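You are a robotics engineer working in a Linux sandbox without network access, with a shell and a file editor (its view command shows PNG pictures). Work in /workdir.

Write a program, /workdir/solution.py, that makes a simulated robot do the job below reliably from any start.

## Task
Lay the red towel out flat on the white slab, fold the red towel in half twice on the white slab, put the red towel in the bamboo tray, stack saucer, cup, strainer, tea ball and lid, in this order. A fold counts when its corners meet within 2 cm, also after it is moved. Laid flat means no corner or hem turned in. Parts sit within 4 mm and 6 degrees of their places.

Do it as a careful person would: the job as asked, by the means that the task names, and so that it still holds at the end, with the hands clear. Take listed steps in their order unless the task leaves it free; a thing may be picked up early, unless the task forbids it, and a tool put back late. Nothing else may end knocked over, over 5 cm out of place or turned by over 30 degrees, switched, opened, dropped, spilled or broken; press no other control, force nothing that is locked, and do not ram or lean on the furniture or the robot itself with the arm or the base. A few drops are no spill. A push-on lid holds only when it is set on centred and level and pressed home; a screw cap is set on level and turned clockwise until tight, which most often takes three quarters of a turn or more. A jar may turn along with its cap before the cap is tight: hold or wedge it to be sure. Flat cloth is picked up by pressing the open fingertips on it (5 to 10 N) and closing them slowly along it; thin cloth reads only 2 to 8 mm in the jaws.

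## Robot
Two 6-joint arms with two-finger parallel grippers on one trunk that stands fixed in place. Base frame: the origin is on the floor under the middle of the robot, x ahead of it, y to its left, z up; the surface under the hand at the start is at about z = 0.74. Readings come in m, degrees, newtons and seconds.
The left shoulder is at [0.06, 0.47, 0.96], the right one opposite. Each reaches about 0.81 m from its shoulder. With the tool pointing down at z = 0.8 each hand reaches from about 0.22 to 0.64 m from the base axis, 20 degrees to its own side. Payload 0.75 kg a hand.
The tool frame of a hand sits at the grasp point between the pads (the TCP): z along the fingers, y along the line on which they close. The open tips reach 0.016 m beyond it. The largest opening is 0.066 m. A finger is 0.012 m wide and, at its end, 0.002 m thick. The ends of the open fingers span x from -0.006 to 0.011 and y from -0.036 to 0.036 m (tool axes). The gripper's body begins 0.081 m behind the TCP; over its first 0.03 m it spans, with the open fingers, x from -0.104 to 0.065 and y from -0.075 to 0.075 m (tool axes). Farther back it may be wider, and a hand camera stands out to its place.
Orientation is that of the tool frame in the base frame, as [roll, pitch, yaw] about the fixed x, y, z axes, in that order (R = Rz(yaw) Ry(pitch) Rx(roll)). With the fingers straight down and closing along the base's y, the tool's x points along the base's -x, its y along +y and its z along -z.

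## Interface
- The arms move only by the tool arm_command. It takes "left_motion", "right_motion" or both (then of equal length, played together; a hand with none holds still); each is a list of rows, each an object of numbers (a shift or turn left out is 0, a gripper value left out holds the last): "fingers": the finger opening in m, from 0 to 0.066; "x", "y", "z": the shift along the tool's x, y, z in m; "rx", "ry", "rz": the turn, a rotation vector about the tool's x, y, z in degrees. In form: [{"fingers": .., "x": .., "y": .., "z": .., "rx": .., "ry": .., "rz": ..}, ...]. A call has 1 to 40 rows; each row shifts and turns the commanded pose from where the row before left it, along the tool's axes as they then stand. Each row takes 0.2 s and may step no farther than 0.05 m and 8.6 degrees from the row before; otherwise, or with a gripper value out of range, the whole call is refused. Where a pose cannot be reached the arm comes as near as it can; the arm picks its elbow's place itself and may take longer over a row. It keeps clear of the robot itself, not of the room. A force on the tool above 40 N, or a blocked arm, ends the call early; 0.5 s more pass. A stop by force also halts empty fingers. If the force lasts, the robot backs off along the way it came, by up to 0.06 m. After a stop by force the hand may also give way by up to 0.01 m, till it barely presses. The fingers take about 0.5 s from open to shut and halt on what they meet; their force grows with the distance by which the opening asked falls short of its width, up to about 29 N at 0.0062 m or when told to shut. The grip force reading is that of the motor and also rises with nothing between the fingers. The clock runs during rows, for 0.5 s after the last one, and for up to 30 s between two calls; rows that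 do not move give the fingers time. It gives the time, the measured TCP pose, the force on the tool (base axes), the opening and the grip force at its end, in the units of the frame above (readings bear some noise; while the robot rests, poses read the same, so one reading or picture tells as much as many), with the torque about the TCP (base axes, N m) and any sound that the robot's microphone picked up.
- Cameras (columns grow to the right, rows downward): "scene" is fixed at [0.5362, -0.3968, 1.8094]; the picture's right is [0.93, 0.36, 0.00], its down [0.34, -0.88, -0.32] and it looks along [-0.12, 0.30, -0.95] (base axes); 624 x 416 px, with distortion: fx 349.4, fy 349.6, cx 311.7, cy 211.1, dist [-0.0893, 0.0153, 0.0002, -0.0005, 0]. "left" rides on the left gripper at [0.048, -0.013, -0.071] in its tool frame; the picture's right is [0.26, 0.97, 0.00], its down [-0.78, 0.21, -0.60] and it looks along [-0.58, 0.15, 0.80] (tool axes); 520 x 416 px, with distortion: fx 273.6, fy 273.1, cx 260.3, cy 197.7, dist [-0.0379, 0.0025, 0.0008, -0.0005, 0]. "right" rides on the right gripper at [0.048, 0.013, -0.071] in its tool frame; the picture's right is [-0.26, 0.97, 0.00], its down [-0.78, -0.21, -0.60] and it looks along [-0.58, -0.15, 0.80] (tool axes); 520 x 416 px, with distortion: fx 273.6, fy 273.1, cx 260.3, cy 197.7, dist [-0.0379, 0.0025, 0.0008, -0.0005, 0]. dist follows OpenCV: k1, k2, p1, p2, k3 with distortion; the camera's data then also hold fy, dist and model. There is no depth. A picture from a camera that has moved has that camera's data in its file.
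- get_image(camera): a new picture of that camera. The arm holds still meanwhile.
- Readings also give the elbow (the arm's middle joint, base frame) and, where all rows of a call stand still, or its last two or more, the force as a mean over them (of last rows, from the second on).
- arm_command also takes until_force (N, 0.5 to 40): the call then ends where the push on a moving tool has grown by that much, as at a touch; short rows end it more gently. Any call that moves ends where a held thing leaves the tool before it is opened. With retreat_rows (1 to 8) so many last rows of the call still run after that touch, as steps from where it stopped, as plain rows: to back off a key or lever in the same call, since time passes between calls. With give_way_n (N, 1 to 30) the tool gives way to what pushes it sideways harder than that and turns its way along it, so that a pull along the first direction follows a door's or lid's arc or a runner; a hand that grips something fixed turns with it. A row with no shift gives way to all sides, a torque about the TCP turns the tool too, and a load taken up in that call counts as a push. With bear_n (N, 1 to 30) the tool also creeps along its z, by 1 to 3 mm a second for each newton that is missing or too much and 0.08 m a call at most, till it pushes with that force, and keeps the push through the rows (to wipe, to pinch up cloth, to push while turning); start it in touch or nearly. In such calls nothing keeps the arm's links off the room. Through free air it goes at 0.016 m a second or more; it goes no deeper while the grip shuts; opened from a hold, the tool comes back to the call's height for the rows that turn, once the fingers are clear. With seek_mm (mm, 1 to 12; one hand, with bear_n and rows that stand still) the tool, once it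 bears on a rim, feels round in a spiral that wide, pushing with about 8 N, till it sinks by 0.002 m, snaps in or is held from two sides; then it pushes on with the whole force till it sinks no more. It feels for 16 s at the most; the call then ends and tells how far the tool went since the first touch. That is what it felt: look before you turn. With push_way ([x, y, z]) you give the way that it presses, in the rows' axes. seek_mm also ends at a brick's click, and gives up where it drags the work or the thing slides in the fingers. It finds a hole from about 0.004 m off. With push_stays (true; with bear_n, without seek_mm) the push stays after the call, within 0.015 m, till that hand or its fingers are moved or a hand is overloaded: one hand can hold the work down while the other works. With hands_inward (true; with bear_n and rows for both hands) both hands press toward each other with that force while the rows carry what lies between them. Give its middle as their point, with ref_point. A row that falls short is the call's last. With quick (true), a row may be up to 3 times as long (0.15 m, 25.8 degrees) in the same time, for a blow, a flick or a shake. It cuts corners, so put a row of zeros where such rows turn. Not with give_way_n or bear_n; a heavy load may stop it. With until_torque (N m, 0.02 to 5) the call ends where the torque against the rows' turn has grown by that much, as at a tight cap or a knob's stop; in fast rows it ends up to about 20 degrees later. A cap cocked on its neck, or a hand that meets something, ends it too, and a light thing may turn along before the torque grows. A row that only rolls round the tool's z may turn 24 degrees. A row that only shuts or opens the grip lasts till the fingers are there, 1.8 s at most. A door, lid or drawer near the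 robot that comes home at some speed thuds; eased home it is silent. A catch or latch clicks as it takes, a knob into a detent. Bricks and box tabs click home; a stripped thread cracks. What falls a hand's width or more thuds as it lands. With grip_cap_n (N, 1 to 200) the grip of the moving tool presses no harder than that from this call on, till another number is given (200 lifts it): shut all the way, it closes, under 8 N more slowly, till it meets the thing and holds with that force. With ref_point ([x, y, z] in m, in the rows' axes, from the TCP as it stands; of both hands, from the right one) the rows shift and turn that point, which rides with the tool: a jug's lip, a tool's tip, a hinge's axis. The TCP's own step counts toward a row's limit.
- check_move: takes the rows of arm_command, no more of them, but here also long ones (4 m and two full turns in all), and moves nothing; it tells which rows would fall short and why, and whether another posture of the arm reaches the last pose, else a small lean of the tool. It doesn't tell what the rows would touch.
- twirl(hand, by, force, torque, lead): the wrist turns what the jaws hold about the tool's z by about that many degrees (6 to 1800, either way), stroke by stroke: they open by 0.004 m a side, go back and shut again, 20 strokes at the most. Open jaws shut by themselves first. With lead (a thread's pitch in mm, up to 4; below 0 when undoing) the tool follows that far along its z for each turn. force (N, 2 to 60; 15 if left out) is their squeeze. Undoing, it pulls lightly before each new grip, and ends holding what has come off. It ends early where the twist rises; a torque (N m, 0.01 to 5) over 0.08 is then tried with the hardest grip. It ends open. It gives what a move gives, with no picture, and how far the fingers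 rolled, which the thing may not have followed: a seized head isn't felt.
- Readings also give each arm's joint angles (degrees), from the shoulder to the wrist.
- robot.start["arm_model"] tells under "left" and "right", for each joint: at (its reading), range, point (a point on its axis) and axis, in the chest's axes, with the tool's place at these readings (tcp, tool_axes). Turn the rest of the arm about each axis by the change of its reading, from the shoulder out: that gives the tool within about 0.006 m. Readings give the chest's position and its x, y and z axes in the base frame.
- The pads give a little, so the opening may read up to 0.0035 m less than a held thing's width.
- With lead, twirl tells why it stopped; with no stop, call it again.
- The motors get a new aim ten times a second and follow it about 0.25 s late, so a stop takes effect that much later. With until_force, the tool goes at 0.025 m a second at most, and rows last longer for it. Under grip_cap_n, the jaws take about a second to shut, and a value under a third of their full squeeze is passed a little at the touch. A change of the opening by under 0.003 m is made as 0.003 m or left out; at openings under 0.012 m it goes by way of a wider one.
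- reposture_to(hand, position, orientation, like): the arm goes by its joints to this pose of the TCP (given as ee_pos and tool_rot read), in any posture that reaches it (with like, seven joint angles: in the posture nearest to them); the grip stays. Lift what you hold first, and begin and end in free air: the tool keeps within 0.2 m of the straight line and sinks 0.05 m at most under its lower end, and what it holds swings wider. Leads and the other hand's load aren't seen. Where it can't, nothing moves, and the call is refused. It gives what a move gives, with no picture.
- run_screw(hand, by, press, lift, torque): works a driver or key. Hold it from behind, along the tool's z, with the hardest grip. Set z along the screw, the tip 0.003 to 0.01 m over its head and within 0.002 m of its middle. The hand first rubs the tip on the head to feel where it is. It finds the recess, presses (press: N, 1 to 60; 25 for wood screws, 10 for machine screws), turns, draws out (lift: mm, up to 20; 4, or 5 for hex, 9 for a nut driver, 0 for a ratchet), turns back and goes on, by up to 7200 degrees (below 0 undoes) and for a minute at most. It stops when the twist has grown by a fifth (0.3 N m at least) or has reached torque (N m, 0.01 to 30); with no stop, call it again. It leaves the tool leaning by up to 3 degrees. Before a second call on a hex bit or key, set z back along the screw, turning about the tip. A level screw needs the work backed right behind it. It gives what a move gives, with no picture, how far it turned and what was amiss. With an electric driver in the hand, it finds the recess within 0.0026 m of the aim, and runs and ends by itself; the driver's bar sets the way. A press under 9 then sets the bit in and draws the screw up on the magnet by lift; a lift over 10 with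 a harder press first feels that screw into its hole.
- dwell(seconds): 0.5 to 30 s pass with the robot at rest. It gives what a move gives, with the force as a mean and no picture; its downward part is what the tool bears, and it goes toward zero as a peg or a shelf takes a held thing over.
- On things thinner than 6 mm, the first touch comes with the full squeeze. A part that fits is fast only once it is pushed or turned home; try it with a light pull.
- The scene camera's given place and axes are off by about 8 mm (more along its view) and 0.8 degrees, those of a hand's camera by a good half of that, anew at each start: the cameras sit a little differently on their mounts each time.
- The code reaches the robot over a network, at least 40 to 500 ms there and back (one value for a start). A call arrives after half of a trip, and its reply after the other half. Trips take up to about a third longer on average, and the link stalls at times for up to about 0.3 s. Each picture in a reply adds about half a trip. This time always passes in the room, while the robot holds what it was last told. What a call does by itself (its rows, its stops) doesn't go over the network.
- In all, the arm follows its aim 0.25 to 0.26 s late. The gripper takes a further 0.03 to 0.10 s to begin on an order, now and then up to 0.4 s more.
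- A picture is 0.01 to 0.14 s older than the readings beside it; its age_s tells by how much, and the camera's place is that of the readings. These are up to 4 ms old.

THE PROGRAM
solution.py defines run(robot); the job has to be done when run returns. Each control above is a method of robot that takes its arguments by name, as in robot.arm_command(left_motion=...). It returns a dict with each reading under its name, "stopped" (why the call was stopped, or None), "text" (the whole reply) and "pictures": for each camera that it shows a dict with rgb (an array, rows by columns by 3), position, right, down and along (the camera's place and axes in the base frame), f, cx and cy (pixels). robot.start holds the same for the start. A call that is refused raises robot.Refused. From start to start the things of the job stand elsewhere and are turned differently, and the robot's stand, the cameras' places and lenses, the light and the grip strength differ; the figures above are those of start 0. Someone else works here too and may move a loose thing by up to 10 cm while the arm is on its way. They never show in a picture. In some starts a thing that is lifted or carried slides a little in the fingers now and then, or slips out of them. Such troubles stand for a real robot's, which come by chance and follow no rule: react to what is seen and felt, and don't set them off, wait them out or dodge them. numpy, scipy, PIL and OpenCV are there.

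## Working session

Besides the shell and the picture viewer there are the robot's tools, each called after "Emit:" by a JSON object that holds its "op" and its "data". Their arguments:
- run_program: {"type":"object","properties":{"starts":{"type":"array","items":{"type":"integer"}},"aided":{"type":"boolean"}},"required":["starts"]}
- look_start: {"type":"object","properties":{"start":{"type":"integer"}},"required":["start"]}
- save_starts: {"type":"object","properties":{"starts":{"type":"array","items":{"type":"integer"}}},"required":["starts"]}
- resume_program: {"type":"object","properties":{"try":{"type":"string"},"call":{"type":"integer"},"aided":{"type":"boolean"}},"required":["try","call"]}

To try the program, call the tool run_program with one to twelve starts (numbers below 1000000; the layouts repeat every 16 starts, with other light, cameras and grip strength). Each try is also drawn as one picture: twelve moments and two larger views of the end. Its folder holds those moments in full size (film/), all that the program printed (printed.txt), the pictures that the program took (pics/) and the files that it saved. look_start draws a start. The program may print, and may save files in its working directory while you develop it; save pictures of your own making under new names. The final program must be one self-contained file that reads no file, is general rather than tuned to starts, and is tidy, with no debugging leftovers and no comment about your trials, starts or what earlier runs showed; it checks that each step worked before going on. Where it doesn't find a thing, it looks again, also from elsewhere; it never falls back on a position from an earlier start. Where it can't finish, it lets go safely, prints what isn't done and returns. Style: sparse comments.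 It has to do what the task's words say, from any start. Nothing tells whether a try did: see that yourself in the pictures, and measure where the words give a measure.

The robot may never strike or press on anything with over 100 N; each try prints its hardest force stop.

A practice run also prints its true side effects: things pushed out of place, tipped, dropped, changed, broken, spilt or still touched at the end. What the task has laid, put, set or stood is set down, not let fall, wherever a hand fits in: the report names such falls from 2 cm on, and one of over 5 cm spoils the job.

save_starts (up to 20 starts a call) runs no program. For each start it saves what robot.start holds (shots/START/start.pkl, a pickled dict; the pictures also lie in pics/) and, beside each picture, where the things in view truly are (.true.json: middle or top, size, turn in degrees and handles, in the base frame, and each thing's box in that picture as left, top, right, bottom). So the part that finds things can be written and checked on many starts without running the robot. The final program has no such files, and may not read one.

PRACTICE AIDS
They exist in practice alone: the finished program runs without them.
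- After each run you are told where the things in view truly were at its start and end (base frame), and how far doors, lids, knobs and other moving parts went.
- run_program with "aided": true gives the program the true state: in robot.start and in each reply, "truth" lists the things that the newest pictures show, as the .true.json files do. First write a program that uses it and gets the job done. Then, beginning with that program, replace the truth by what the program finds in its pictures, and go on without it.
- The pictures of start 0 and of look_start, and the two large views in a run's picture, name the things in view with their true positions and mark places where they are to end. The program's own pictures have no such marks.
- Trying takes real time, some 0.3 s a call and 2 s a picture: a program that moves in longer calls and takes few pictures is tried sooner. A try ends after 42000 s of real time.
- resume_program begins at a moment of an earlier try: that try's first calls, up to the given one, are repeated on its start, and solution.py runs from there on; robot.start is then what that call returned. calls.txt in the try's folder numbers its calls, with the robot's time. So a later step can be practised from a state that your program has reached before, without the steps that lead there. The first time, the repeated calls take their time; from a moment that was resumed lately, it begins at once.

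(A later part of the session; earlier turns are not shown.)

```bash
cd /workdir; python3 -c "
import pickle,cv2,numpy as np
ims=[]
for s in [1,2,4,7,10,14]:
    d=pickle.load(open(f'shots/{s}/start.pkl','rb'))
    im=d['pictures']['left']['rgb'][:,:,::-1].copy()
    cv2.putText(im,str(s),(5,25),0,0.9,(0,0,255),2)
    ims.append(im)
cv2.imwrite(f'v/l.png',np.vstack([np.hstack(ims[i*3:i*3+3]) for i in range(2)]))
"; cat shots/2/pics/000_left.true.json | head -c 600
```

```text
{"time_s": 0.0, "things": [{"name": "red towel", "centre": [0.595, 0.174, 0.762], "corners": [[0.522, 0.133, 0.773], [0.584, 0.044, 0.741], [0.692, 0.252, 0.755], [0.568, 0.273, 0.741]], "top_z": 0.807, "own_corners": [[0.614, 0.284, 0.742], [0.545, 0.157, 0.741], [0.584, 0.044, 0.741], [0.68, 0.236, 0.741]], "lies_open": 0.23, "box": [119, 181, 194, 259]}, {"name": "white slab", "top": [0.448, 0.03, 0.74], "size": [0.5, 0.4], "yaw": -90.0}, {"name": "towel tray", "top": [0.466, -0.365, 0.746], "size": [0.186, 0.246], "yaw": -78.0}, {"name": "green saucer", "centre": [0.314, 0.348, 0.757], "si
```

View /workdir/v/l.png

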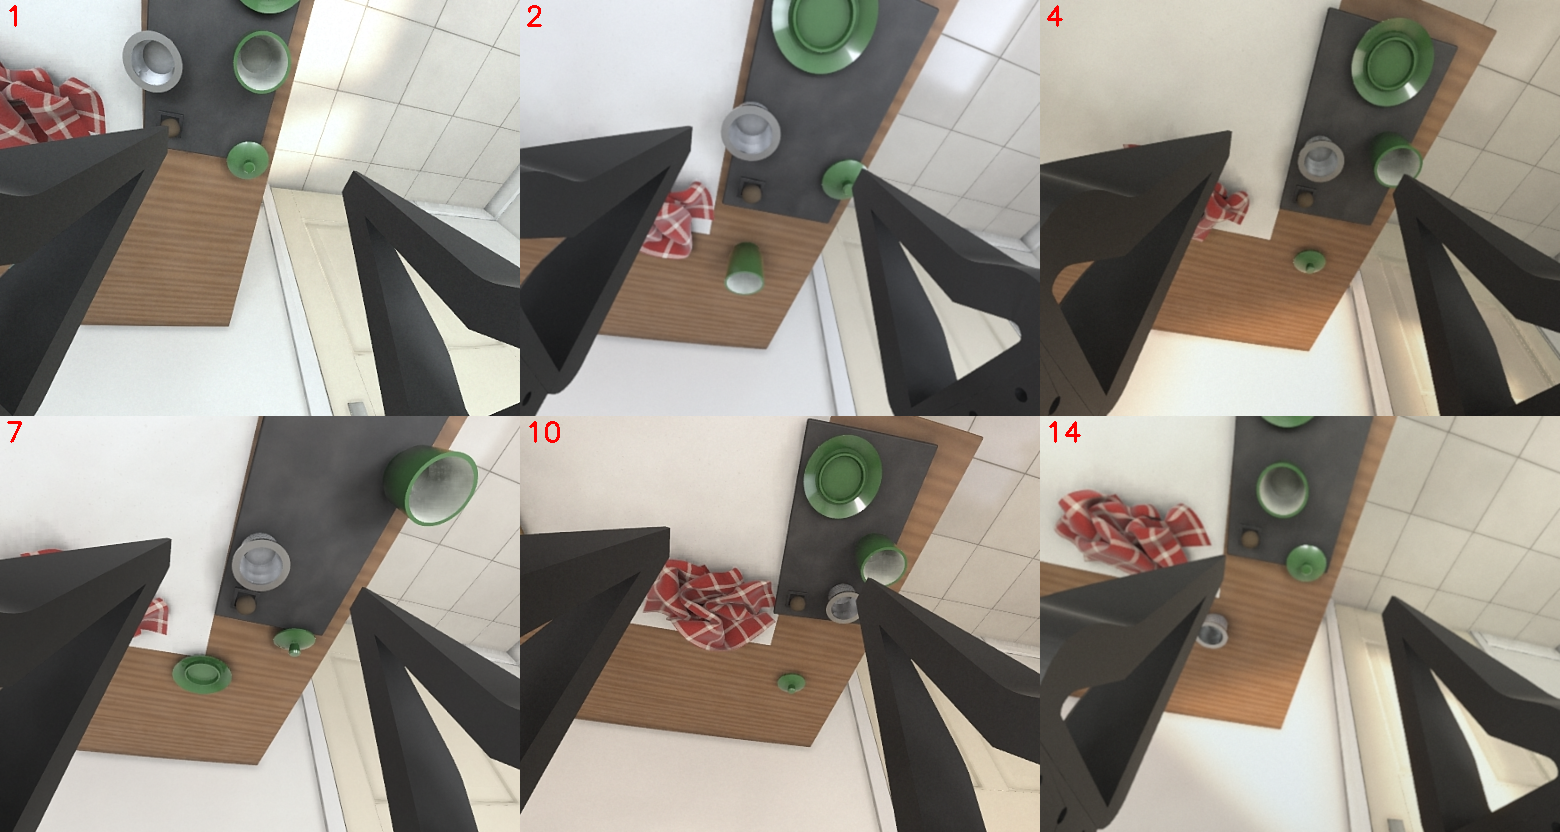

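```bash
cd /workdir; pip list 2>/dev/null; which gcc g++ cc; cat > solution.py <<'EOF'
import numpy as np, pickle, time
from scipy.spatial.transform import Rotation as Rot

def pose(r, h):
    return np.array(r[h+'_ee_pos']), Rot.from_euler('xyz', r[h+'_tool_rot'], degrees=True).as_matrix()

def rows_to(p0, R0, p1, R1, step=0.04, ang=8.0, fingers=None):
    rv = Rot.from_matrix(R0.T @ R1).as_rotvec()
    n = int(max(1, np.ceil(np.linalg.norm(p1-p0)/step), np.ceil(np.degrees(np.linalg.norm(rv))/ang)))
    out = []
    R = R0
    for i in range(n):
        d = R.T @ (p1-p0)/n
        w = np.degrees(rv/n)
        row = dict(x=d[0], y=d[1], z=d[2], rx=w[0], ry=w[1], rz=w[2])
        if fingers is not None: row['fingers'] = fingers
        out.append({k: float(v) for k, v in row.items()})
        R = R @ Rot.from_rotvec(rv/n).as_matrix()
    return out

def tool(yaw, tilt):
    return (Rot.from_euler('z', yaw, degrees=True) * Rot.from_euler('y', -tilt, degrees=True)).as_matrix() @ np.diag([-1., 1, -1])

def run(robot):
    log = []
    def rec(tag, r):
        log.append((tag, r)); print(tag, '|', r['text'].replace('\n', '; ')[:1500], list(r.get('pictures', {}))); return r
    r = rec('start', robot.start)
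    print(r.keys())
    p, R = pose(r, 'left')
    for i in range(2):
        r = rec('zero', robot.arm_command(left_motion=[{}]))
    p1, R1 = np.array([0.42, 0.2, 0.92]), tool(-35, 0)
    r = rec('move', robot.arm_command(left_motion=rows_to(p, R, p1, R1)))
    for i in range(2):
        r = rec('zero', robot.arm_command(left_motion=[{}]))
    rec('img', robot.get_image(camera='left'))
    p2, R2 = np.array([0.48, 0.15, 0.85]), tool(-35, 0)
    rec('check', robot.check_move(left_motion=rows_to(p1, R1, p2+[0.2,0,0], R2)))
    r = rec('move', robot.arm_command(left_motion=rows_to(p1, R1, p2, R2, fingers=0.0)))
    rec('img', robot.get_image(camera='left'))
    r = rec('move', robot.arm_command(left_motion=rows_to(p2, R2, p1, R1)))
    rec('img', robot.get_image(camera='left'))
    p3, R3 = np.array([0.36, 0.1, 0.80]), tool(-45, 20)
    r = rec('move', robot.arm_command(left_motion=rows_to(p1, R1, p3, R3, fingers=0.04)))
    p4 = p3 - [0, 0, 0.08]
    r = rec('touch', robot.arm_command(left_motion=rows_to(p3, R3, p4, R3, step=0.005), until_force=6))
    for i in range(2):
        r = rec('zero', robot.arm_command(left_motion=[{}]))
    rec('img', robot.get_image(camera='left'))
    r = rec('bear', robot.arm_command(left_motion=[{}]*8, bear_n=7))
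    r = rec('zero', robot.arm_command(left_motion=[{}]))
    r = rec('up', robot.arm_command(left_motion=rows_to(p4, R3, p3, R3)))
    rec('img', robot.get_image(camera='scene'))
    pickle.dump(log, open('log.pkl', 'wb'))
EOF
```

```text
which: no gcc in (/usr/local/sbin:/usr/local/bin:/usr/sbin:/usr/bin:/sbin:/bin)
which: no g++ in (/usr/local/sbin:/usr/local/bin:/usr/sbin:/usr/bin:/sbin:/bin)
which: no cc in (/usr/local/sbin:/usr/local/bin:/usr/sbin:/usr/bin:/sbin:/bin)
```

Emit:
{"op": "run_program", "data": {"starts": [0], "aided": true}}

```text
start 0: the program ran to its end; ended at 20 s after 20 calls; force stops 0; side effects: none; picture: runs/002_start0/film.png
truly, at the start (base frame, m): red towel middle [0.526, 0.111, 0.76], its own corners [[0.582, 0.207, 0.742], [0.473, 0.121, 0.741], [0.503, -0.007, 0.741], [0.597, 0.148, 0.744]], 25% lying open; white slab top [0.448, -0.02, 0.74], turned -90.0 degrees; towel tray top [0.464, -0.36, 0.746], turned -104.0 degrees; green saucer middle [0.318, 0.258, 0.757], turned -25.0 degrees; green tea cup middle [0.421, 0.372, 0.783], turned -90.0 degrees; tea strainer middle [0.634, 0.316, 0.761], turned 72.0 degrees; pressed tea ball middle [0.535, 0.277, 0.762], turned -91.0 degrees; green cup lid middle [0.309, 0.372, 0.766], turned 86.0 degrees; tea board middle [0.423, 0.325, 0.747], turned -90.0 degrees
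truly, at the end (base frame, m): red towel middle [0.526, 0.111, 0.76], its own corners [[0.582, 0.207, 0.742], [0.473, 0.121, 0.741], [0.503, -0.007, 0.741], [0.597, 0.148, 0.744]], 25% lying open; white slab top [0.448, -0.02, 0.74], turned -90.0 degrees; towel tray top [0.464, -0.36, 0.746], turned -104.0 degrees; green saucer middle [0.318, 0.258, 0.757], turned -25.0 degrees; green tea cup middle [0.421, 0.372, 0.783], turned -90.0 degrees; tea strainer middle [0.634, 0.316, 0.761], turned 72.0 degrees; pressed tea ball middle [0.535, 0.277, 0.762], turned -91.0 degrees; green cup lid middle [0.309, 0.372, 0.766], turned 86.0 degrees; tea board middle [0.423, 0.325, 0.747], turned -90.0 degrees
.4, 20.7, 134.3]; left_ft_force: [-5.8, 7.9, 9.6]; left_mean force: [-5.83, 7.59, 9.31]; left_wrist_torque: [-0.11, 0.2, -0.1]; left_finger_gap: 0.0399; left_grip_force: 0.0; left_joint angles: [52.0, 34.5, 0.0, 105.5, -8.5, 19.7, 13.9]; left_elbow: [0.1951, 0.2969, 1.174]; right_ee_pos: [0.2831, -0.0546, 1.0857]; right_tool_rot: [-179.2, -0.6, -179.7]; right_ft_force: [4.2, 9.4, 5.9]; right_mean force: [4.59, 8.83, 5.52]; right_wrist_torque: [-0.22, 0.04, 0.01]; right_finger_gap: 0.066; right_grip_force: 0.0; right_joint angles: [61.7, 26.3, 0.0, 47.6, 0.1, 107.0, 61.4]; right_elbow: [0.1478, -0.306, 1.2021]; left joints allow a turn about the tool's z of: [190.0, -160.0]; chest position: [-0.0002, 0.0003, 0.96]; chest axes: [[1.0, 0.0, 0.0002], [0.0, 1.0, -0.0001], [-0.0002, 0.0001, 1.0]] []
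zero | clock: 18.2; left_ee_pos: [0.3642, 0.0966, 0.7569]; left_tool_rot: [179.4, 20.7, 134.3]; left_ft_force: [-6.6, 7.4, 10.4]; left_mean force: [-6.35, 8.64, 9.62]; left_wrist_torque: [-0.12, 0.2, -0.16]; left_finger_gap: 0.0399; left_grip_force: 0.0; left_joint angles: [52.0, 34.5, 0.0, 105.5, -8.5, 19.7, 13.9]; left_elbow: [0.1951, 0.2969, 1.174]; right_ee_pos: [0.2831, -0.0546, 1.0857]; right_tool_rot: [-179.2, -0.6, -179.7]; right_ft_force: [4.7, 8.2, 5.2]; right_mean force: [4.82, 8.82, 5.33]; right_wrist_torque: [-0.25, 0.07, -0.03]; right_finger_gap: 0.066; right_grip_force: 0.0; right_joint angles: [61.7, 26.3, 0.0, 47.6, 0.1, 107.0, 61.4]; right_elbow: [0.1478, -0.306, 1.2021]; left joints allow a turn about the tool's z of: [190.0, -160.0]; chest position: [-0.0002, 0.0003, 0.96]; chest axes: [[1.0, 0.0, 0.0002], [0.0, 1.0, -0.0001], [-0.0002, 0.0001, 1.0]] []
up | clock: 19.2; left_ee_pos: [0.363, 0.0984, 0.8211]; left_tool_rot: [179.3, 19.4, 134.7]; left_ft_force: [-0.9, -0.2, -4.0]; left_wrist_torque: [-0.1, -0.11, -0.01]; left_finger_gap: 0.04; left_grip_force: 0.1; left_joint angles: [52.0, 26.0, 0.0, 104.4, -5.7, 30.6, 11.2]; left_elbow: [0.1739, 0.3241, 1.204]; right_ee_pos: [0.2831, -0.0546, 1.0857]; right_tool_rot: [-179.2, -0.6, -179.7]; right_ft_force: [4.8, 9.0, 5.8]; right_wrist_torque: [-0.19, 0.04, 0.0]; right_finger_gap: 0.066; right_grip_force: 0.0; right_joint angles: [61.7, 26.3, 0.0, 47.6, 0.1, 107.0, 61.4]; right_elbow: [0.1478, -0.306, 1.2021]; left joints allow a turn about the tool's z of: [180.0, -160.0]; chest position: [0.0, 0.0002, 0.96]; chest axes: [[1.0, 0.0, 0.0], [0.0, 1.0, 0.0], [0.0, 0.0, 1.0]] []
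img | taken ['scene']
```

```bash
cd /workdir; ls -R runs/002_start0 | head -50; cat runs/002_start0/calls.txt | cut -c1-200; python3 -c "
import pickle
L=pickle.load(open('runs/002_start0/log.pkl','rb'))
print(L[3][1].keys())
for t,r in L:
    if 'left_ee_pos' in r: print(t,r['clock'],r['left_ee_pos'],r['left_tool_rot'],r['left_ft_force'],r['left_finger_gap'],r['stopped'],list(r['pictures']), 'truth' in r)
    else: print(t,r['text'][:600], list(r.keys()))
"; python3 -c "
import pkgutil
print([m.name for m in pkgutil.iter_modules() if 'site-packages' in str(m.module_finder)])"
```

```text
runs/002_start0:
calls.txt
film
film.png
log.pkl
pics
printed.txt
solution.py

runs/002_start0/film:
00_0s.png
01_0s.png
02_5s.png
03_5s.png
04_13s.png
05_13s.png
06_18s.png
07_18s.png
08_19s.png
09_19s.png
10_20s.png
11_20s.png

runs/002_start0/pics:
000_left.json
000_left.png
000_right.json
000_right.png
000_scene.json
000_scene.png
007_left.json
007_left.png
010_left.json
010_left.png
012_left.json
012_left.png
018_left.json
018_left.png
023_scene.json
023_scene.png
1 0.8 s arm_command
2 1.7 s arm_command
3 3.3 s arm_command
4 4.2 s arm_command
5 5.0 s arm_command
6 5.2 s get_image
7 5.4 s check_move
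8 6.7 s arm_command
9 6.8 s get_image
10 8.1 s arm_command
11 8.2 s get_image
12 10.0 s arm_command
13 13.1 s arm_command
14 13.9 s arm_command
15 14.8 s arm_command
16 15.1 s get_image
17 17.4 s arm_command
18 18.2 s arm_command
19 19.2 s arm_command
20 19.4 s get_image
dict_keys(['stopped', 'text', 'clock', 'left_ee_pos', 'left_tool_rot', 'left_ft_force', 'left_wrist_torque', 'left_finger_gap', 'left_grip_force', 'left_joint angles', 'left_elbow', 'right_ee_pos', 'right_tool_rot', 'right_ft_force', 'right_wrist_torque', 'right_finger_gap', 'right_grip_force', 'right_joint angles', 'right_elbow', "left joints allow a turn about the tool's z of", 'chest position', 'chest axes', 'truth', 'pictures'])
start 0.0 [0.3419, 0.2399, 1.0752] [179.3, -0.8, 179.9] [0.5, -0.3, -0.6] 0.066 None ['scene', 'right', 'left'] True
zero 0.8 [0.3419, 0.2399, 1.0752] [179.3, -0.8, 179.9] [2.5, -1.8, 1.7] 0.066 None [] True
zero 1.7 [0.3419, 0.2399, 1.0752] [179.3, -0.8, 179.9] [2.2, -1.6, 2.2] 0.066 None [] True
move 3.3 [0.4186, 0.2015, 0.9211] [-179.9, -0.3, 145.3] [-7.0, 4.4, -1.4] 0.066 None [] True
zero 4.2 [0.4192, 0.2011, 0.9206] [-179.9, -0.2, 145.3] [-6.4, 5.2, -1.6] 0.066 None [] True
zero 5.0 [0.4192, 0.2011, 0.9206] [-179.9, -0.2, 145.3] [-5.8, 5.3, -0.3] 0.066 None [] True
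img taken ['stopped', 'text', 'taken', 'truth', 'pictures']
check left hand would fall short: row 5, 6, 7 (row 5: joint 2 at its end (1 is at the shoulder); short by 0.038 m and 0.0 degrees; no clear posture reaches the last pose from here) ['stopped', 'text', 'left hand would fall short', 'truth', 'pictures']
move 6.7 [0.4805, 0.1517, 0.85] [-179.9, -0.3, 144.8] [-9.0, 7.0, 1.2] 0.0 None [] True
img taken ['stopped', 'text', 'taken', 'truth', 'pictures']
move 8.1 [0.4215, 0.1969, 0.9121] [-179.9, -0.6, 144.8] [7.9, -4.8, -1.0] 0.0 None [] True
img taken ['stopped', 'text', 'taken', 'truth', 'pictures']
move 10.0 [0.363, 0.0964, 0.8056] [-179.9, 20.2, 135.1] [1.2, -1.5, 3.2] 0.04 None [] True
touch 13.1 [0.3637, 0.0974, 0.7567] [179.6, 20.7, 134.6] [-2.0, 1.9, 5.3] 0.04 stopped in row 12 (left hand): the force on the tool changed by as much as was asked; the commanded pose now lies on the row's line, as far along as the tool got [] True
zero 13.9 [0.3637, 0.0974, 0.7567] [179.6, 20.7, 134.6] [-2.3, 1.2, 4.9] 0.04 None [] True
zero 14.8 [0.3637, 0.0974, 0.7567] [179.6, 20.7, 134.6] [-1.4, 1.9, 4.9] 0.04 None [] True
img taken ['stopped', 'text', 'taken', 'truth', 'pictures']
bear 17.4 [0.3642, 0.0966, 0.7569] [179.4, 20.7, 134.3] [-5.8, 7.9, 9.6] 0.0399 None [] True
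zero 18.2 [0.3642, 0.0966, 0.7569] [179.4, 20.7, 134.3] [-6.6, 7.4, 10.4] 0.0399 None [] True
up 19.2 [0.363, 0.0984, 0.8211] [179.3, 19.4, 134.7] [-0.9, -0.2, -4.0] 0.04 None [] True
img taken ['stopped', 'text', 'taken', 'truth', 'pictures']
['OpenGL', 'PIL', 'absl', 'etils', 'fsspec', 'glfw', 'importlib_resources', 'mujoco', 'numpy', 'scipy', 'typing_extensions', 'zipp']
```

View /workdir/runs/002_start0/film.png

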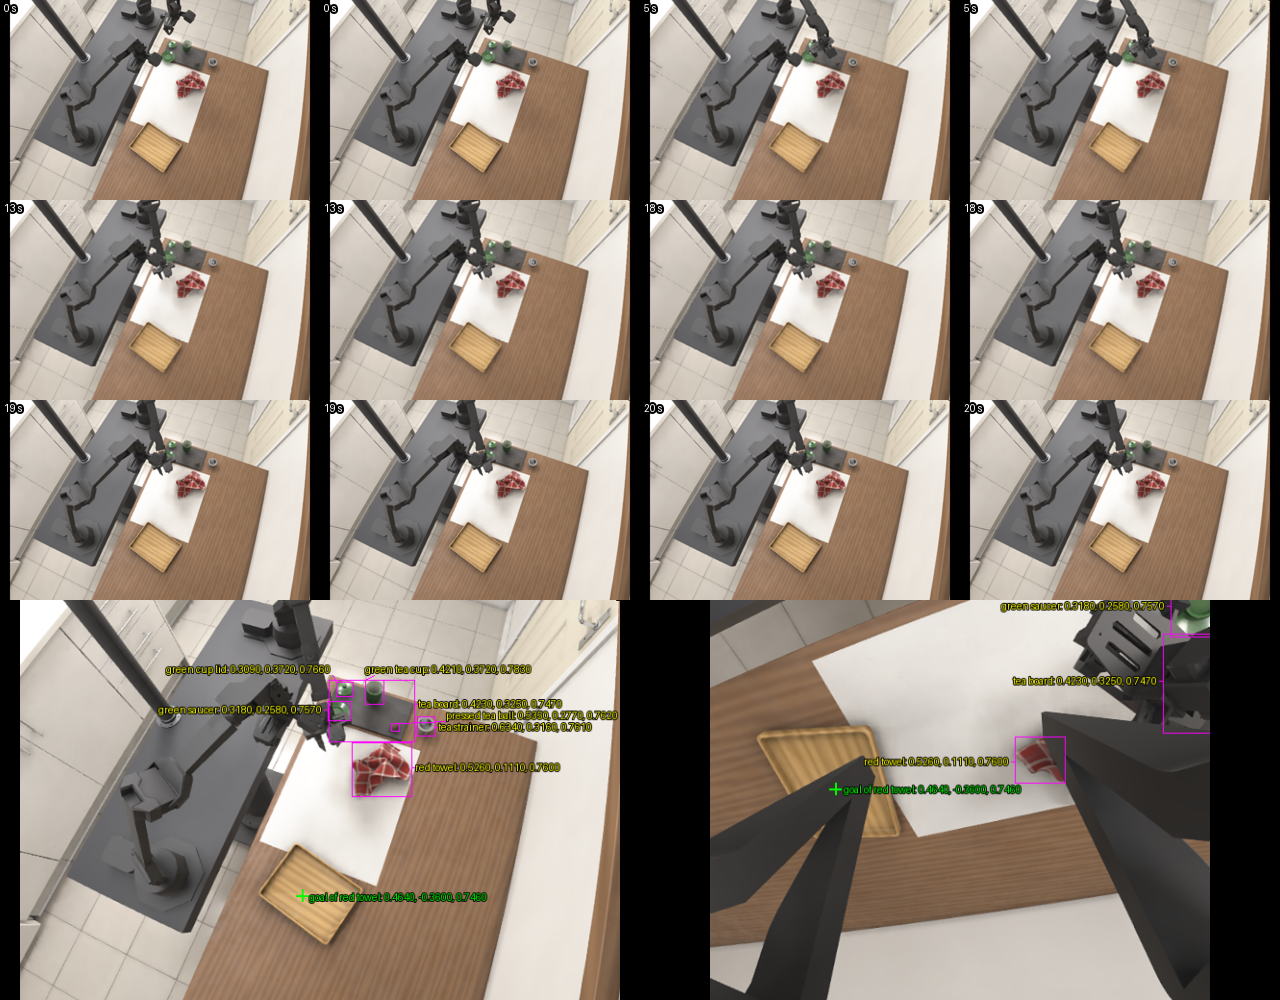

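```bash
cd /workdir; cat > mont.py <<'EOF'
import sys,cv2,numpy as np,os
def mont(files,out,cols=3,scale=1.0,crop=None,labels=None):
    ims=[]
    for i,f in enumerate(files):
        im=cv2.imread(f) if isinstance(f,str) else f.copy()
        if crop: im=im[crop[1]:crop[3],crop[0]:crop[2]]
        if scale!=1: im=cv2.resize(im,None,fx=scale,fy=scale,interpolation=cv2.INTER_CUBIC if scale>1 else cv2.INTER_AREA)
        im=np.ascontiguousarray(im)
        t=labels[i] if labels else (os.path.basename(f)[:-4] if isinstance(f,str) else str(i))
        cv2.putText(im,t,(3,14),0,0.5,(0,0,0),3);cv2.putText(im,t,(3,14),0,0.5,(0,255,255),1)
        ims.append(im)
    H=max(i.shape[0] for i in ims);W=max(i.shape[1] for i in ims)
    cols=min(cols,len(ims))
    rows=(len(ims)+cols-1)//cols
    M=np.zeros((rows*H,cols*W,3),np.uint8)
    for k,im in enumerate(ims):
        r,c=divmod(k,cols);M[r*H:r*H+im.shape[0],c*W:c*W+im.shape[1]]=im
    cv2.imwrite(out,M)
if __name__=='__main__':
    import argparse
    a=argparse.ArgumentParser();a.add_argument('files',nargs='+');a.add_argument('-o',default='v/m.png');a.add_argument('-c',type=int,default=3);a.add_argument('-s',type=float,default=1);a.add_argument('--crop',type=int,nargs=4)
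    a=a.parse_args();mont(a.files,a.o,a.c,a.s,a.crop)
EOF
python3 mont.py runs/002_start0/pics/0{07,10,12,18}_left.png -c 2 -s 1.3
```

```text
(no output)
```

View /workdir/v/m.png

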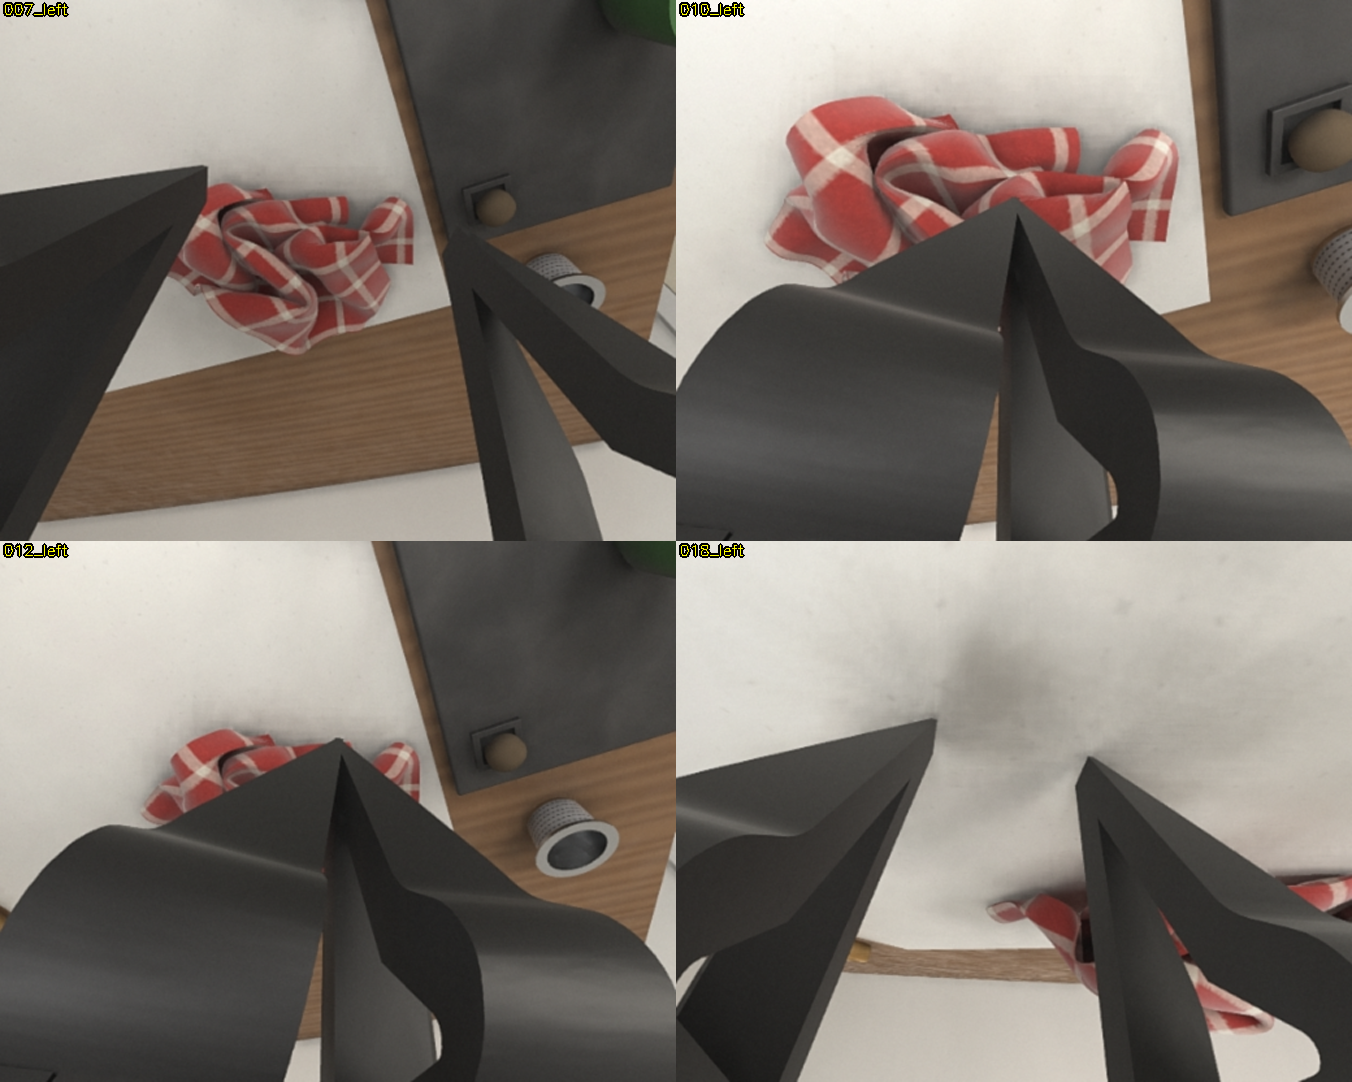

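```bash
cd /workdir; mkdir -p src; cat > src/base.py <<'EOF'
import numpy as np
import cv2
from scipy import ndimage, optimize
from scipy.spatial.transform import Rotation as Rot

TIP = 0.016          # fingertips beyond the TCP
WRIST = 0.2          # wrist centre behind the TCP
OPEN = 0.066
UP = np.array([0.0, 0.0, 1.0])


def unit(v):
    v = np.asarray(v, float)
    return v / max(np.linalg.norm(v), 1e-9)


def heading(v):
    return np.degrees(np.arctan2(v[1], v[0]))


def direction(deg):
    return np.array([np.cos(np.radians(deg)), np.sin(np.radians(deg)), 0.0])


def wrap(deg, period=360.0):
    return (deg + period / 2) % period - period / 2


def at(p, z):
    return np.array([p[0], p[1], z], float)


def tool(yaw, tilt=0.0):
    """Fingers down, leaning by tilt toward the heading yaw, closing across it."""
    return Rot.from_euler('ZY', [yaw, -tilt], degrees=True).as_matrix() @ np.diag([-1.0, 1.0, -1.0])


def turn_between(Ra, Rb):
    return Rot.from_matrix(Ra.T @ Rb).as_rotvec()


class Hand:
    def __init__(self, name, start):
        self.name = name
        self.shoulder = np.array(start['chest position']) + start['arm_model'][name]['point'][1]
        self.side = 1.0 if name == 'left' else -1.0
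        self.read(start)
        self.p, self.R, self.opening = self.pos.copy(), self.rot.copy(), self.gap

    def read(self, reply):
        n = self.name
        self.pos = np.array(reply[n + '_ee_pos'], float)
        self.rot = Rot.from_euler('xyz', reply[n + '_tool_rot'], degrees=True).as_matrix()
        self.gap = reply[n + '_finger_gap']
        self.force = np.array(reply[n + '_ft_force'], float)
        self.joints = reply[n + '_joint angles']

    @property
    def tip(self):
        return self.pos + TIP * self.rot[:, 2]

    def bearing(self, p):
        return heading(np.asarray(p)[:2] - self.shoulder[:2])

    def stretch(self, tip, R):
        return np.linalg.norm(tip - (TIP + WRIST) * R[:, 2] - self.shoulder)

    def lean(self, tip, yaw=None, least=0.0, reach=0.565):
        """The most upright tool that reaches tip."""
        yaw = self.bearing(tip) if yaw is None else yaw
        for tilt in np.arange(least, 80.0, 1.0):
            if self.stretch(tip, tool(yaw, tilt)) <= reach:
                break
        return tool(yaw, tilt)


class Rig:
    def __init__(self, robot):
        self.robot = robot
        self.left, self.right = Hand('left', robot.start), Hand('right', robot.start)
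        self.hands = (self.left, self.right)
        self.last = robot.start

    def note(self, reply):
        self.last = reply
        for h in self.hands:
            h.read(reply)
        return reply

    def play(self, tracks, **options):
        """tracks: hand -> list of (TCP, rotation, opening), one a row. True if nothing stopped it."""
        count = max(len(t) for t in tracks.values())
        tracks = {h: t + [t[-1]] * (count - len(t)) for h, t in tracks.items()}
        for first in range(0, count, 40):
            motions, lines = {}, {}
            for h, track in tracks.items():
                rows, lines[h] = [], [(h.p, h.R)]
                for p, R, opening in track[first:first + 40]:
                    shift, turn = h.R.T @ (p - h.p), np.degrees(turn_between(h.R, R))
                    row = dict(zip(('x', 'y', 'z', 'rx', 'ry', 'rz'), map(float, (*shift, *turn))))
                    if opening is not None:
                        row['fingers'] = h.opening = float(np.clip(opening, 0, OPEN))
                    rows.append(row)
                    h.p, h.R = p, R
                    lines[h].append((p, R))
                motions[h.name + '_motion'] = rows
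            reply = self.note(self.robot.arm_command(**motions, **options))
            if reply['stopped']:
                for h, line in lines.items():
                    h.p, h.R = nearest_on(line, h.pos, h.rot)
                return False
        return True

    def go(self, goals, step=0.035, turn=8.0, rest=0, **options):
        """goals: hand -> (fingertip, rotation, opening) or a list of such; the hands move together."""
        goals = {h: g if isinstance(g, list) else [g] for h, g in goals.items()}
        tracks = {h: [] for h in goals}
        now = {h: (h.p + TIP * h.R[:, 2], h.R) for h in goals}
        for k in range(len(next(iter(goals.values())))):
            legs, n = {}, 1
            for h, g in goals.items():
                tip, R, opening = (tuple(g[k]) + (None, None))[:3]
                tip, R = now[h][0] if tip is None else np.asarray(tip, float), now[h][1] if R is None else R
                legs[h] = (*now[h], tip, turn_between(now[h][1], R), opening)
                n = max(n, np.linalg.norm(tip - now[h][0]) / step, np.degrees(np.linalg.norm(legs[h][3])) / turn)
                now[h] = (tip, R)
            n = int(np.ceil(n - 1e-6))
            for h, (a, Ra, b, w, opening) in legs.items():
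                for i in range(1, n + 1):
                    R = Ra @ Rot.from_rotvec(w * i / n).as_matrix()
                    tracks[h].append((a + (b - a) * i / n - TIP * R[:, 2], R, opening))
        return self.play({h: t + [t[-1]] * rest for h, t in tracks.items()}, **options)

    def picture(self, camera):
        reply = self.robot.get_image(camera=camera)
        self.seen = reply
        return reply['pictures'][camera]


def nearest_on(line, pos, rot):
    best = None
    for (a, Ra), (b, Rb) in zip(line, line[1:]):
        t = np.clip((pos - a) @ (b - a) / max((b - a) @ (b - a), 1e-12), 0, 1)
        p, R = a + t * (b - a), Ra @ Rot.from_rotvec(t * turn_between(Ra, Rb)).as_matrix()
        miss = np.linalg.norm(p - pos) + 0.05 * np.linalg.norm(turn_between(R, rot))
        if best is None or miss < best[0]:
            best = (miss, p, R)
    return best[1:]
EOF
cat > src/dev.py <<'EOF'

import pickle
np.set_printoptions(precision=4, suppress=True, linewidth=200)
LOG = []
def truth(rig, name='red towel', reply=None):
    for t in (reply or rig.last).get('truth') or []:
        if t['name'] == name: return t
def snap(rig, cam, tag):
    pic = rig.picture(cam)
    LOG.append(dict(tag=tag, cam=cam, pic=pic, truth=rig.seen.get('truth'), read={k: v for k, v in rig.last.items() if k not in ('pictures', 'truth', 'text')}))
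    cv2.imwrite('s%02d_%s_%s.png' % (len(LOG), tag, cam), pic['rgb'][:, :, ::-1])
    return pic
def state(rig, tag, h=None):
    s = '%-10s t=%.1f ' % (tag, rig.last['clock'])
    for k in ([h] if h else rig.hands):
        s += '%s tip %s gap %.4f F %s | ' % (k.name[0], k.tip, k.gap, k.force)
    print(s, (rig.last['stopped'] or '')[:90])
def towel(rig, tag):
    snap(rig, 'scene', tag)
    t = truth(rig, reply=rig.seen)
    if t: print('   towel', tag, t['own_corners'], t['lies_open'], t['top_z'], {k: v for k, v in t.items() if k not in ('name', 'centre', 'corners', 'own_corners', 'lies_open', 'top_z', 'box')})
    return t
def save():
    pickle.dump(LOG, open('log.pkl', 'wb'))
EOF
cat > src/e1.py <<'EOF'

def pinch(rig, h, xy, R=None, width=0.03, push=7):
    tip = at(xy, 0.74)
    R = h.lean(tip) if R is None else R
    rig.go({h: [(tip + 0.12 * UP, R, width), (tip + 0.025 * UP, R)]})
    state(rig, 'above', h); snap(rig, h.name, 'above')
    rig.go({h: (tip - 0.03 * UP, R)}, step=0.005, until_force=4)
    state(rig, 'touch', h)
    tr = [(h.p, h.R, width)] * 2 + [(h.p, h.R, w) for w in np.linspace(width, 0, 8)] + [(h.p, h.R, 0)] * 2
    rig.play({h: tr}, bear_n=push, push_way=list(map(float, h.R.T @ -UP)))
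    state(rig, 'shut', h); snap(rig, h.name, 'shut')

def run(robot):
    rig = Rig(robot); L, R = rig.hands
    t = truth(rig, reply=robot.start)
    c = np.array(t['own_corners'])
    rig.go({R: ([0.3, -0.35, 0.95], tool(20))})
    pinch(rig, L, c[0] + 0.012 * unit(np.array(t['centre']) - c[0]))
    rig.go({L: (L.tip + 0.08 * UP,)}, step=0.02)
    state(rig, 'lift', L); snap(rig, 'left', 'lift'); towel(rig, 'lift')
    p = np.array([0.45, 0.08, 1.22])
    rig.go({L: (p, L.lean(p, least=45))}, step=0.025)
    state(rig, 'high', L); snap(rig, 'left', 'high'); towel(rig, 'high')
    p = np.array([0.3, -0.2, 0.95])
    rig.go({R: (p, tool(60, 60))})
    snap(rig, 'right', 'high')
    towel(rig, 'high2')
    save()
EOF
cat src/base.py src/dev.py src/e1.py > solution.py
```

```text
(no output)
```

Emit:
{"op": "run_program", "data": {"starts": [0], "aided": true}}

```text
start 0: the program ran to its end; ended at 26 s after 15 calls; force stops 0; side effects: tea towel is still touched; picture: runs/003_start0/film.png
truly, at the start (base frame, m): red towel middle [0.526, 0.111, 0.76], its own corners [[0.582, 0.207, 0.742], [0.473, 0.121, 0.741], [0.503, -0.007, 0.741], [0.597, 0.148, 0.744]], 25% lying open; white slab top [0.448, -0.02, 0.74], turned -90.0 degrees; towel tray top [0.464, -0.36, 0.746], turned -104.0 degrees; green saucer middle [0.318, 0.258, 0.757], turned -25.0 degrees; green tea cup middle [0.421, 0.372, 0.783], turned -90.0 degrees; tea strainer middle [0.634, 0.316, 0.761], turned 72.0 degrees; pressed tea ball middle [0.535, 0.277, 0.762], turned -91.0 degrees; green cup lid middle [0.309, 0.372, 0.766], turned 86.0 degrees; tea board middle [0.423, 0.325, 0.747], turned -90.0 degrees
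truly, at the end (base frame, m): red towel middle [0.432, 0.086, 0.967], its own corners [[0.447, 0.078, 1.192], [0.48, 0.123, 0.843], [0.431, 0.053, 0.749], [0.498, 0.072, 0.962]], 9% lying open; white slab top [0.448, -0.02, 0.74], turned -90.0 degrees; towel tray top [0.464, -0.36, 0.746], turned -104.0 degrees; green saucer middle [0.318, 0.258, 0.757], turned -25.0 degrees; green tea cup middle [0.421, 0.372, 0.783], turned -90.0 degrees; tea strainer middle [0.634, 0.316, 0.761], turned 72.0 degrees; pressed tea ball middle [0.535, 0.277, 0.762], turned -91.0 degrees; green cup lid middle [0.309, 0.372, 0.766], turned 86.0 degrees; bamboo tray middle [0.464, -0.36, 0.751], turned -104.0 degrees
above      t=5.8 l tip [0.5797 0.1951 0.7695] gap 0.0300 F [ 2.4 -0.3  2.8] |  
touch      t=8.0 l tip [0.5773 0.1962 0.7421] gap 0.0300 F [ 3.7 -1.6  0.1] |  stopped in row 7 (left hand): the force on the tool changed by as much as was asked; the c
shut       t=16.3 l tip [0.5808 0.1919 0.7421] gap 0.0021 F [-9.3  4.7  8. ] |  
lift       t=18.1 l tip [0.5761 0.1943 0.7901] gap 0.0021 F [-0.6 -0.7 -4.7] |  
   towel lift [[0.57, 0.195, 0.789], [0.473, 0.121, 0.741], [0.502, -0.008, 0.741], [0.596, 0.151, 0.744]] 0.25 0.815 {}
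high       t=22.8 l tip [0.4528 0.0785 1.1947] gap 0.0021 F [-0.3  0.  -4.7] |  
   towel high [[0.447, 0.078, 1.192], [0.482, 0.099, 0.843], [0.426, 0.05, 0.749], [0.495, 0.056, 0.963]] 0.09 1.201 {}
   towel high2 [[0.447, 0.078, 1.192], [0.479, 0.122, 0.843], [0.433, 0.057, 0.749], [0.499, 0.075, 0.962]] 0.09 1.201 {}
```

```bash
cd /workdir; python3 mont.py runs/003_start0/s0*.png -c 3
```

```text
(no output)
```

View /workdir/v/m.png

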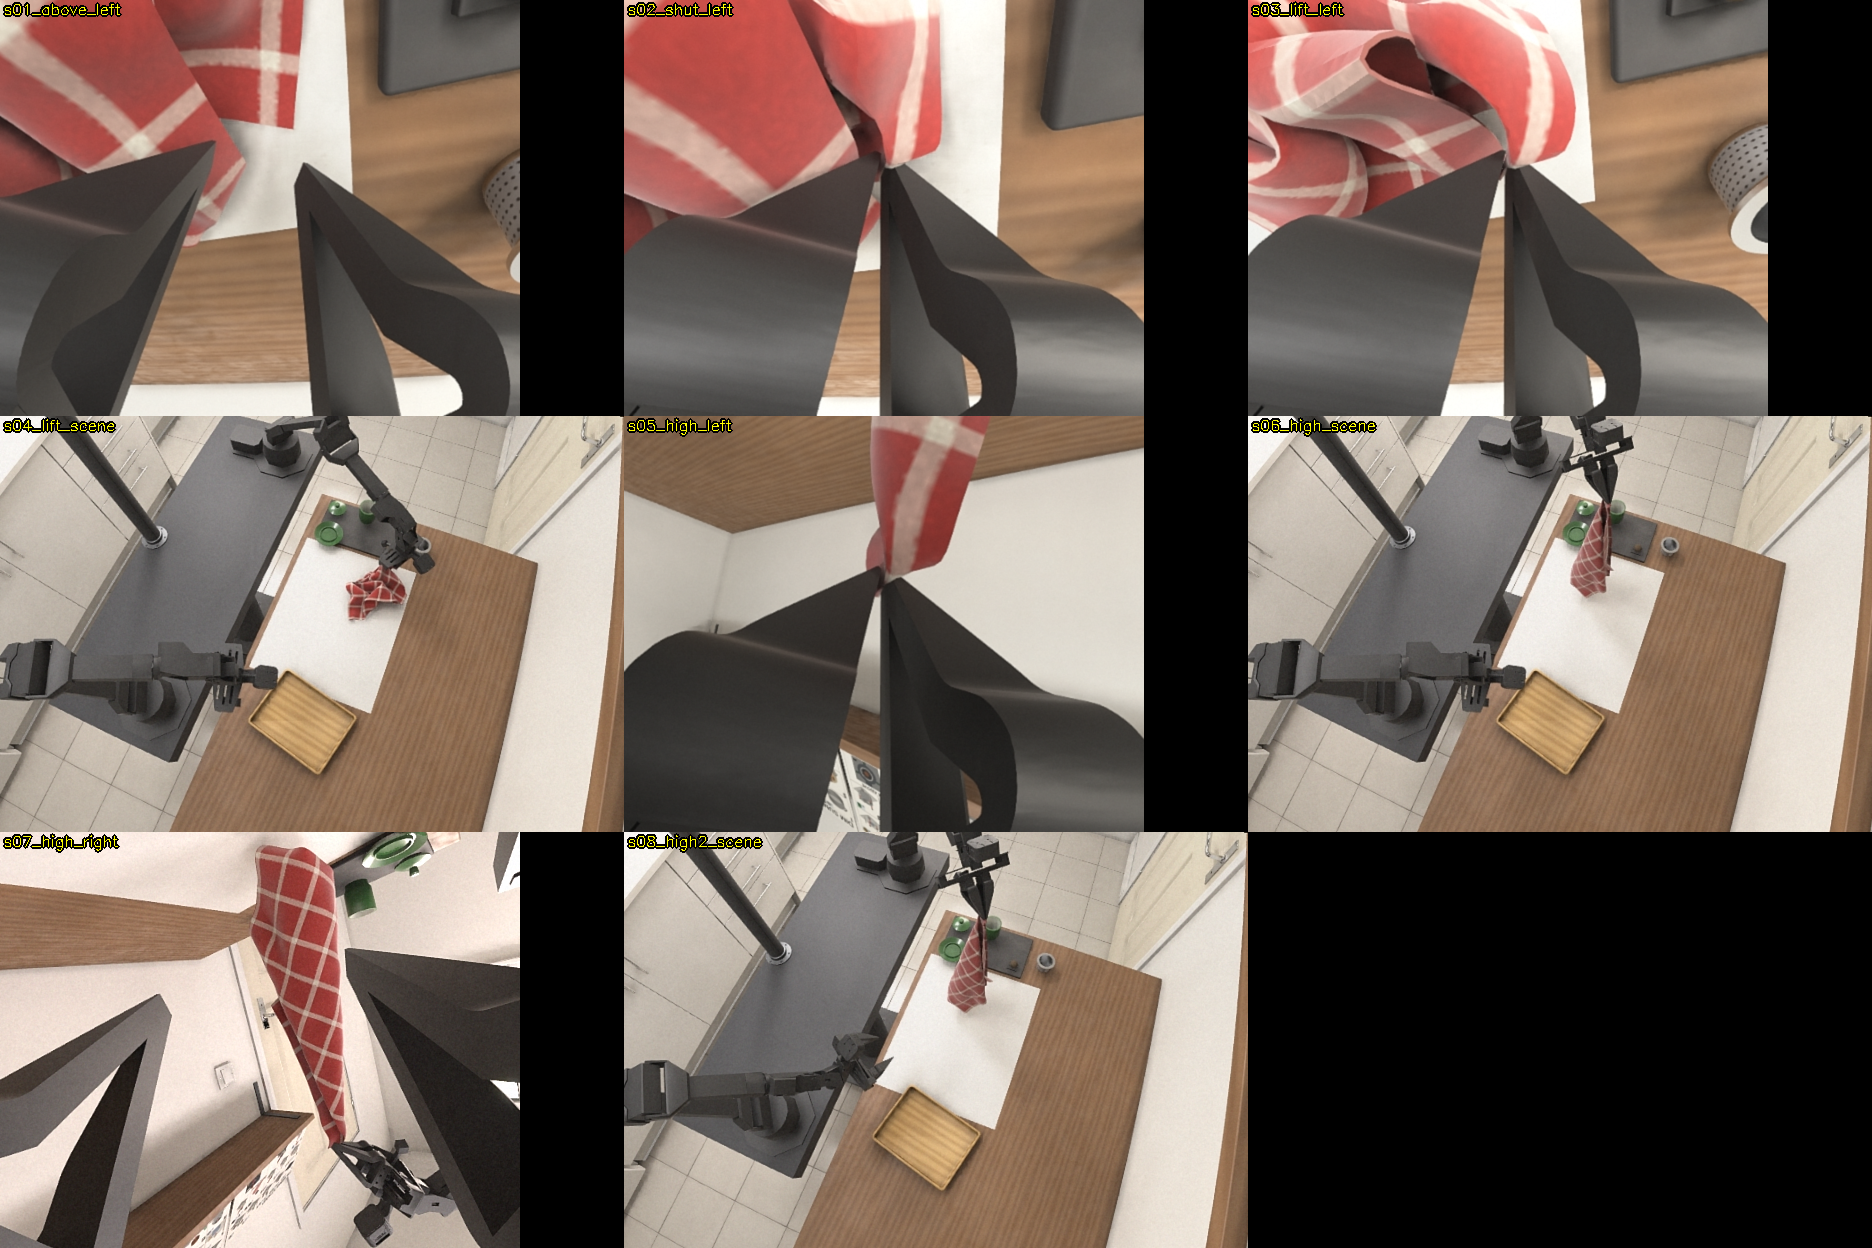

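```bash
cd /workdir; cat >> src/dev.py <<'EOF'
MOVES = []
_note = Rig.note
def note(self, reply):
    _note(self, reply)
    MOVES.append({h.name: (h.p.copy(), h.R.copy(), h.pos.copy(), h.rot.copy(), list(h.joints), h.force.copy()) for h in self.hands} | dict(stopped=reply['stopped'], clock=reply['clock'], text=reply['text']))
    return reply
Rig.note = note
def save():
    pickle.dump(LOG, open('log.pkl', 'wb')); pickle.dump(MOVES, open('moves.pkl', 'wb'))
EOF
cat > src/e2.py <<'EOF'

def pinch(rig, h, xy, R=None, width=0.03, depth=0.012):
    tip = at(xy, 0.74)
    R = h.lean(tip) if R is None else R
    rig.go({h: [(tip + 0.10 * UP, R, width), (tip + 0.025 * UP, R)]})
    rig.go({h: (tip - 0.03 * UP, R)}, step=0.005, until_force=4)
    state(rig, 'touch', h)
    p = h.p - depth * UP
    rig.play({h: [(p, h.R, width)] * 2 + [(p + 0.0001 * UP * (i % 2), h.R, w) for i, w in enumerate(np.linspace(width, 0, 6))] + [(p, h.R, 0)]})
    state(rig, 'shut', h); snap(rig, h.name, 'shut')

def inward(c, i, d=0.012):
    return c[i] + d * unit(at(c.mean(0) - c[i], 0))

def run(robot):
    rig = Rig(robot); L, R = rig.hands
    t = truth(rig, reply=robot.start)
    s = np.array(truth(rig, 'white slab', reply=robot.start)['top'])
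    c = np.array(t['own_corners'])
    rig.go({R: ([0.3, -0.35, 0.95], tool(20))})
    pinch(rig, L, inward(c, 0))
    p = np.array([0.45, s[1] - 0.08, 1.22])
    Rl = tool(-55, 60)
    rig.go({L: [(L.tip + 0.12 * UP,), (np.array([0.47, s[1] + 0.05, 1.22]), Rl), (p, Rl)]}, step=0.025, rest=4)
    state(rig, 'high', L); towel(rig, 'high')
    rig.go({L: [(np.array([0.45, s[1] + 0.0, 1.1]), tool(-50, 50)), (np.array([0.45, s[1] + 0.2, 0.92]), tool(-40, 40))]}, step=0.02)
    t = towel(rig, 'tail'); c = np.array(t['own_corners'])
    pinch(rig, R, inward(c, 2))
    a, b = np.array([0.52, s[1] + 0.14, 1.02]), np.array([0.52, s[1] - 0.14, 1.02])
    Rl, Rr = tool(-60, 45), tool(60, 45)
    rig.go({R: (R.tip + 0.1 * UP,)})
    rig.go({L: (a, Rl), R: (b, Rr)}, step=0.025)
    rig.go({L: (a + [0, 0.1, 0],), R: (b - [0, 0.1, 0],)}, step=0.005, until_force=4)
    state(rig, 'taut'); print(np.linalg.norm(L.tip - R.tip)); towel(rig, 'taut')
    w = np.linalg.norm(L.tip - R.tip) / 2 - 0.008
    def both(x, z, tilt): return {L: ([x, s[1] + w, z], tool(-50, tilt)), R: ([x, s[1] - w, z], tool(50, tilt))}
    def seq(l): return {h: [both(*q)[h] for q in l] for h in (L, R)}
    rig.go(seq([(0.6, 1.0, 45), (0.56, 0.92, 40), (0.42, 0.79, 30), (0.36, 0.755, 30)]), step=0.02)
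    t = towel(rig, 'diag'); c = np.array(t['own_corners'])
    rig.go({R: [(None, None, 0.03), (R.tip + [0, -0.03, 0.1],)]})
    snap(rig, 'right', 'diag')
    pinch(rig, R, inward(c, 1))
    rig.go({R: (R.tip + 0.1 * UP,), L: (L.tip + 0.1 * UP,)})
    a, b = np.array([0.52, s[1] + 0.14, 1.08]), np.array([0.52, s[1] - 0.14, 1.08])
    rig.go({L: (a, Rl), R: (b, Rr)}, step=0.025)
    rig.go({L: (a + [0, 0.1, 0],), R: (b - [0, 0.1, 0],)}, step=0.005, until_force=4)
    state(rig, 'taut'); print(np.linalg.norm(L.tip - R.tip)); towel(rig, 'taut')
    w = np.linalg.norm(L.tip - R.tip) / 2 - 0.005
    rig.go(seq([(0.62, 1.03, 45), (0.58, 0.96, 40), (0.38, 0.78, 30), (0.31, 0.75, 30)]), step=0.02)
    t = towel(rig, 'laid')
    rig.go({h: [(None, None, 0.03), (h.tip + [-0.02, 0.02 * h.side, 0.03],), (h.tip + [-0.02, 0.08 * h.side, 0.2], tool(0))] for h in (L, R)})
    t = towel(rig, 'flat'); snap(rig, 'left', 'flat'); snap(rig, 'right', 'flat')
    save()
EOF
cat src/base.py src/dev.py src/e2.py > solution.py
```

```text
(no output)
```

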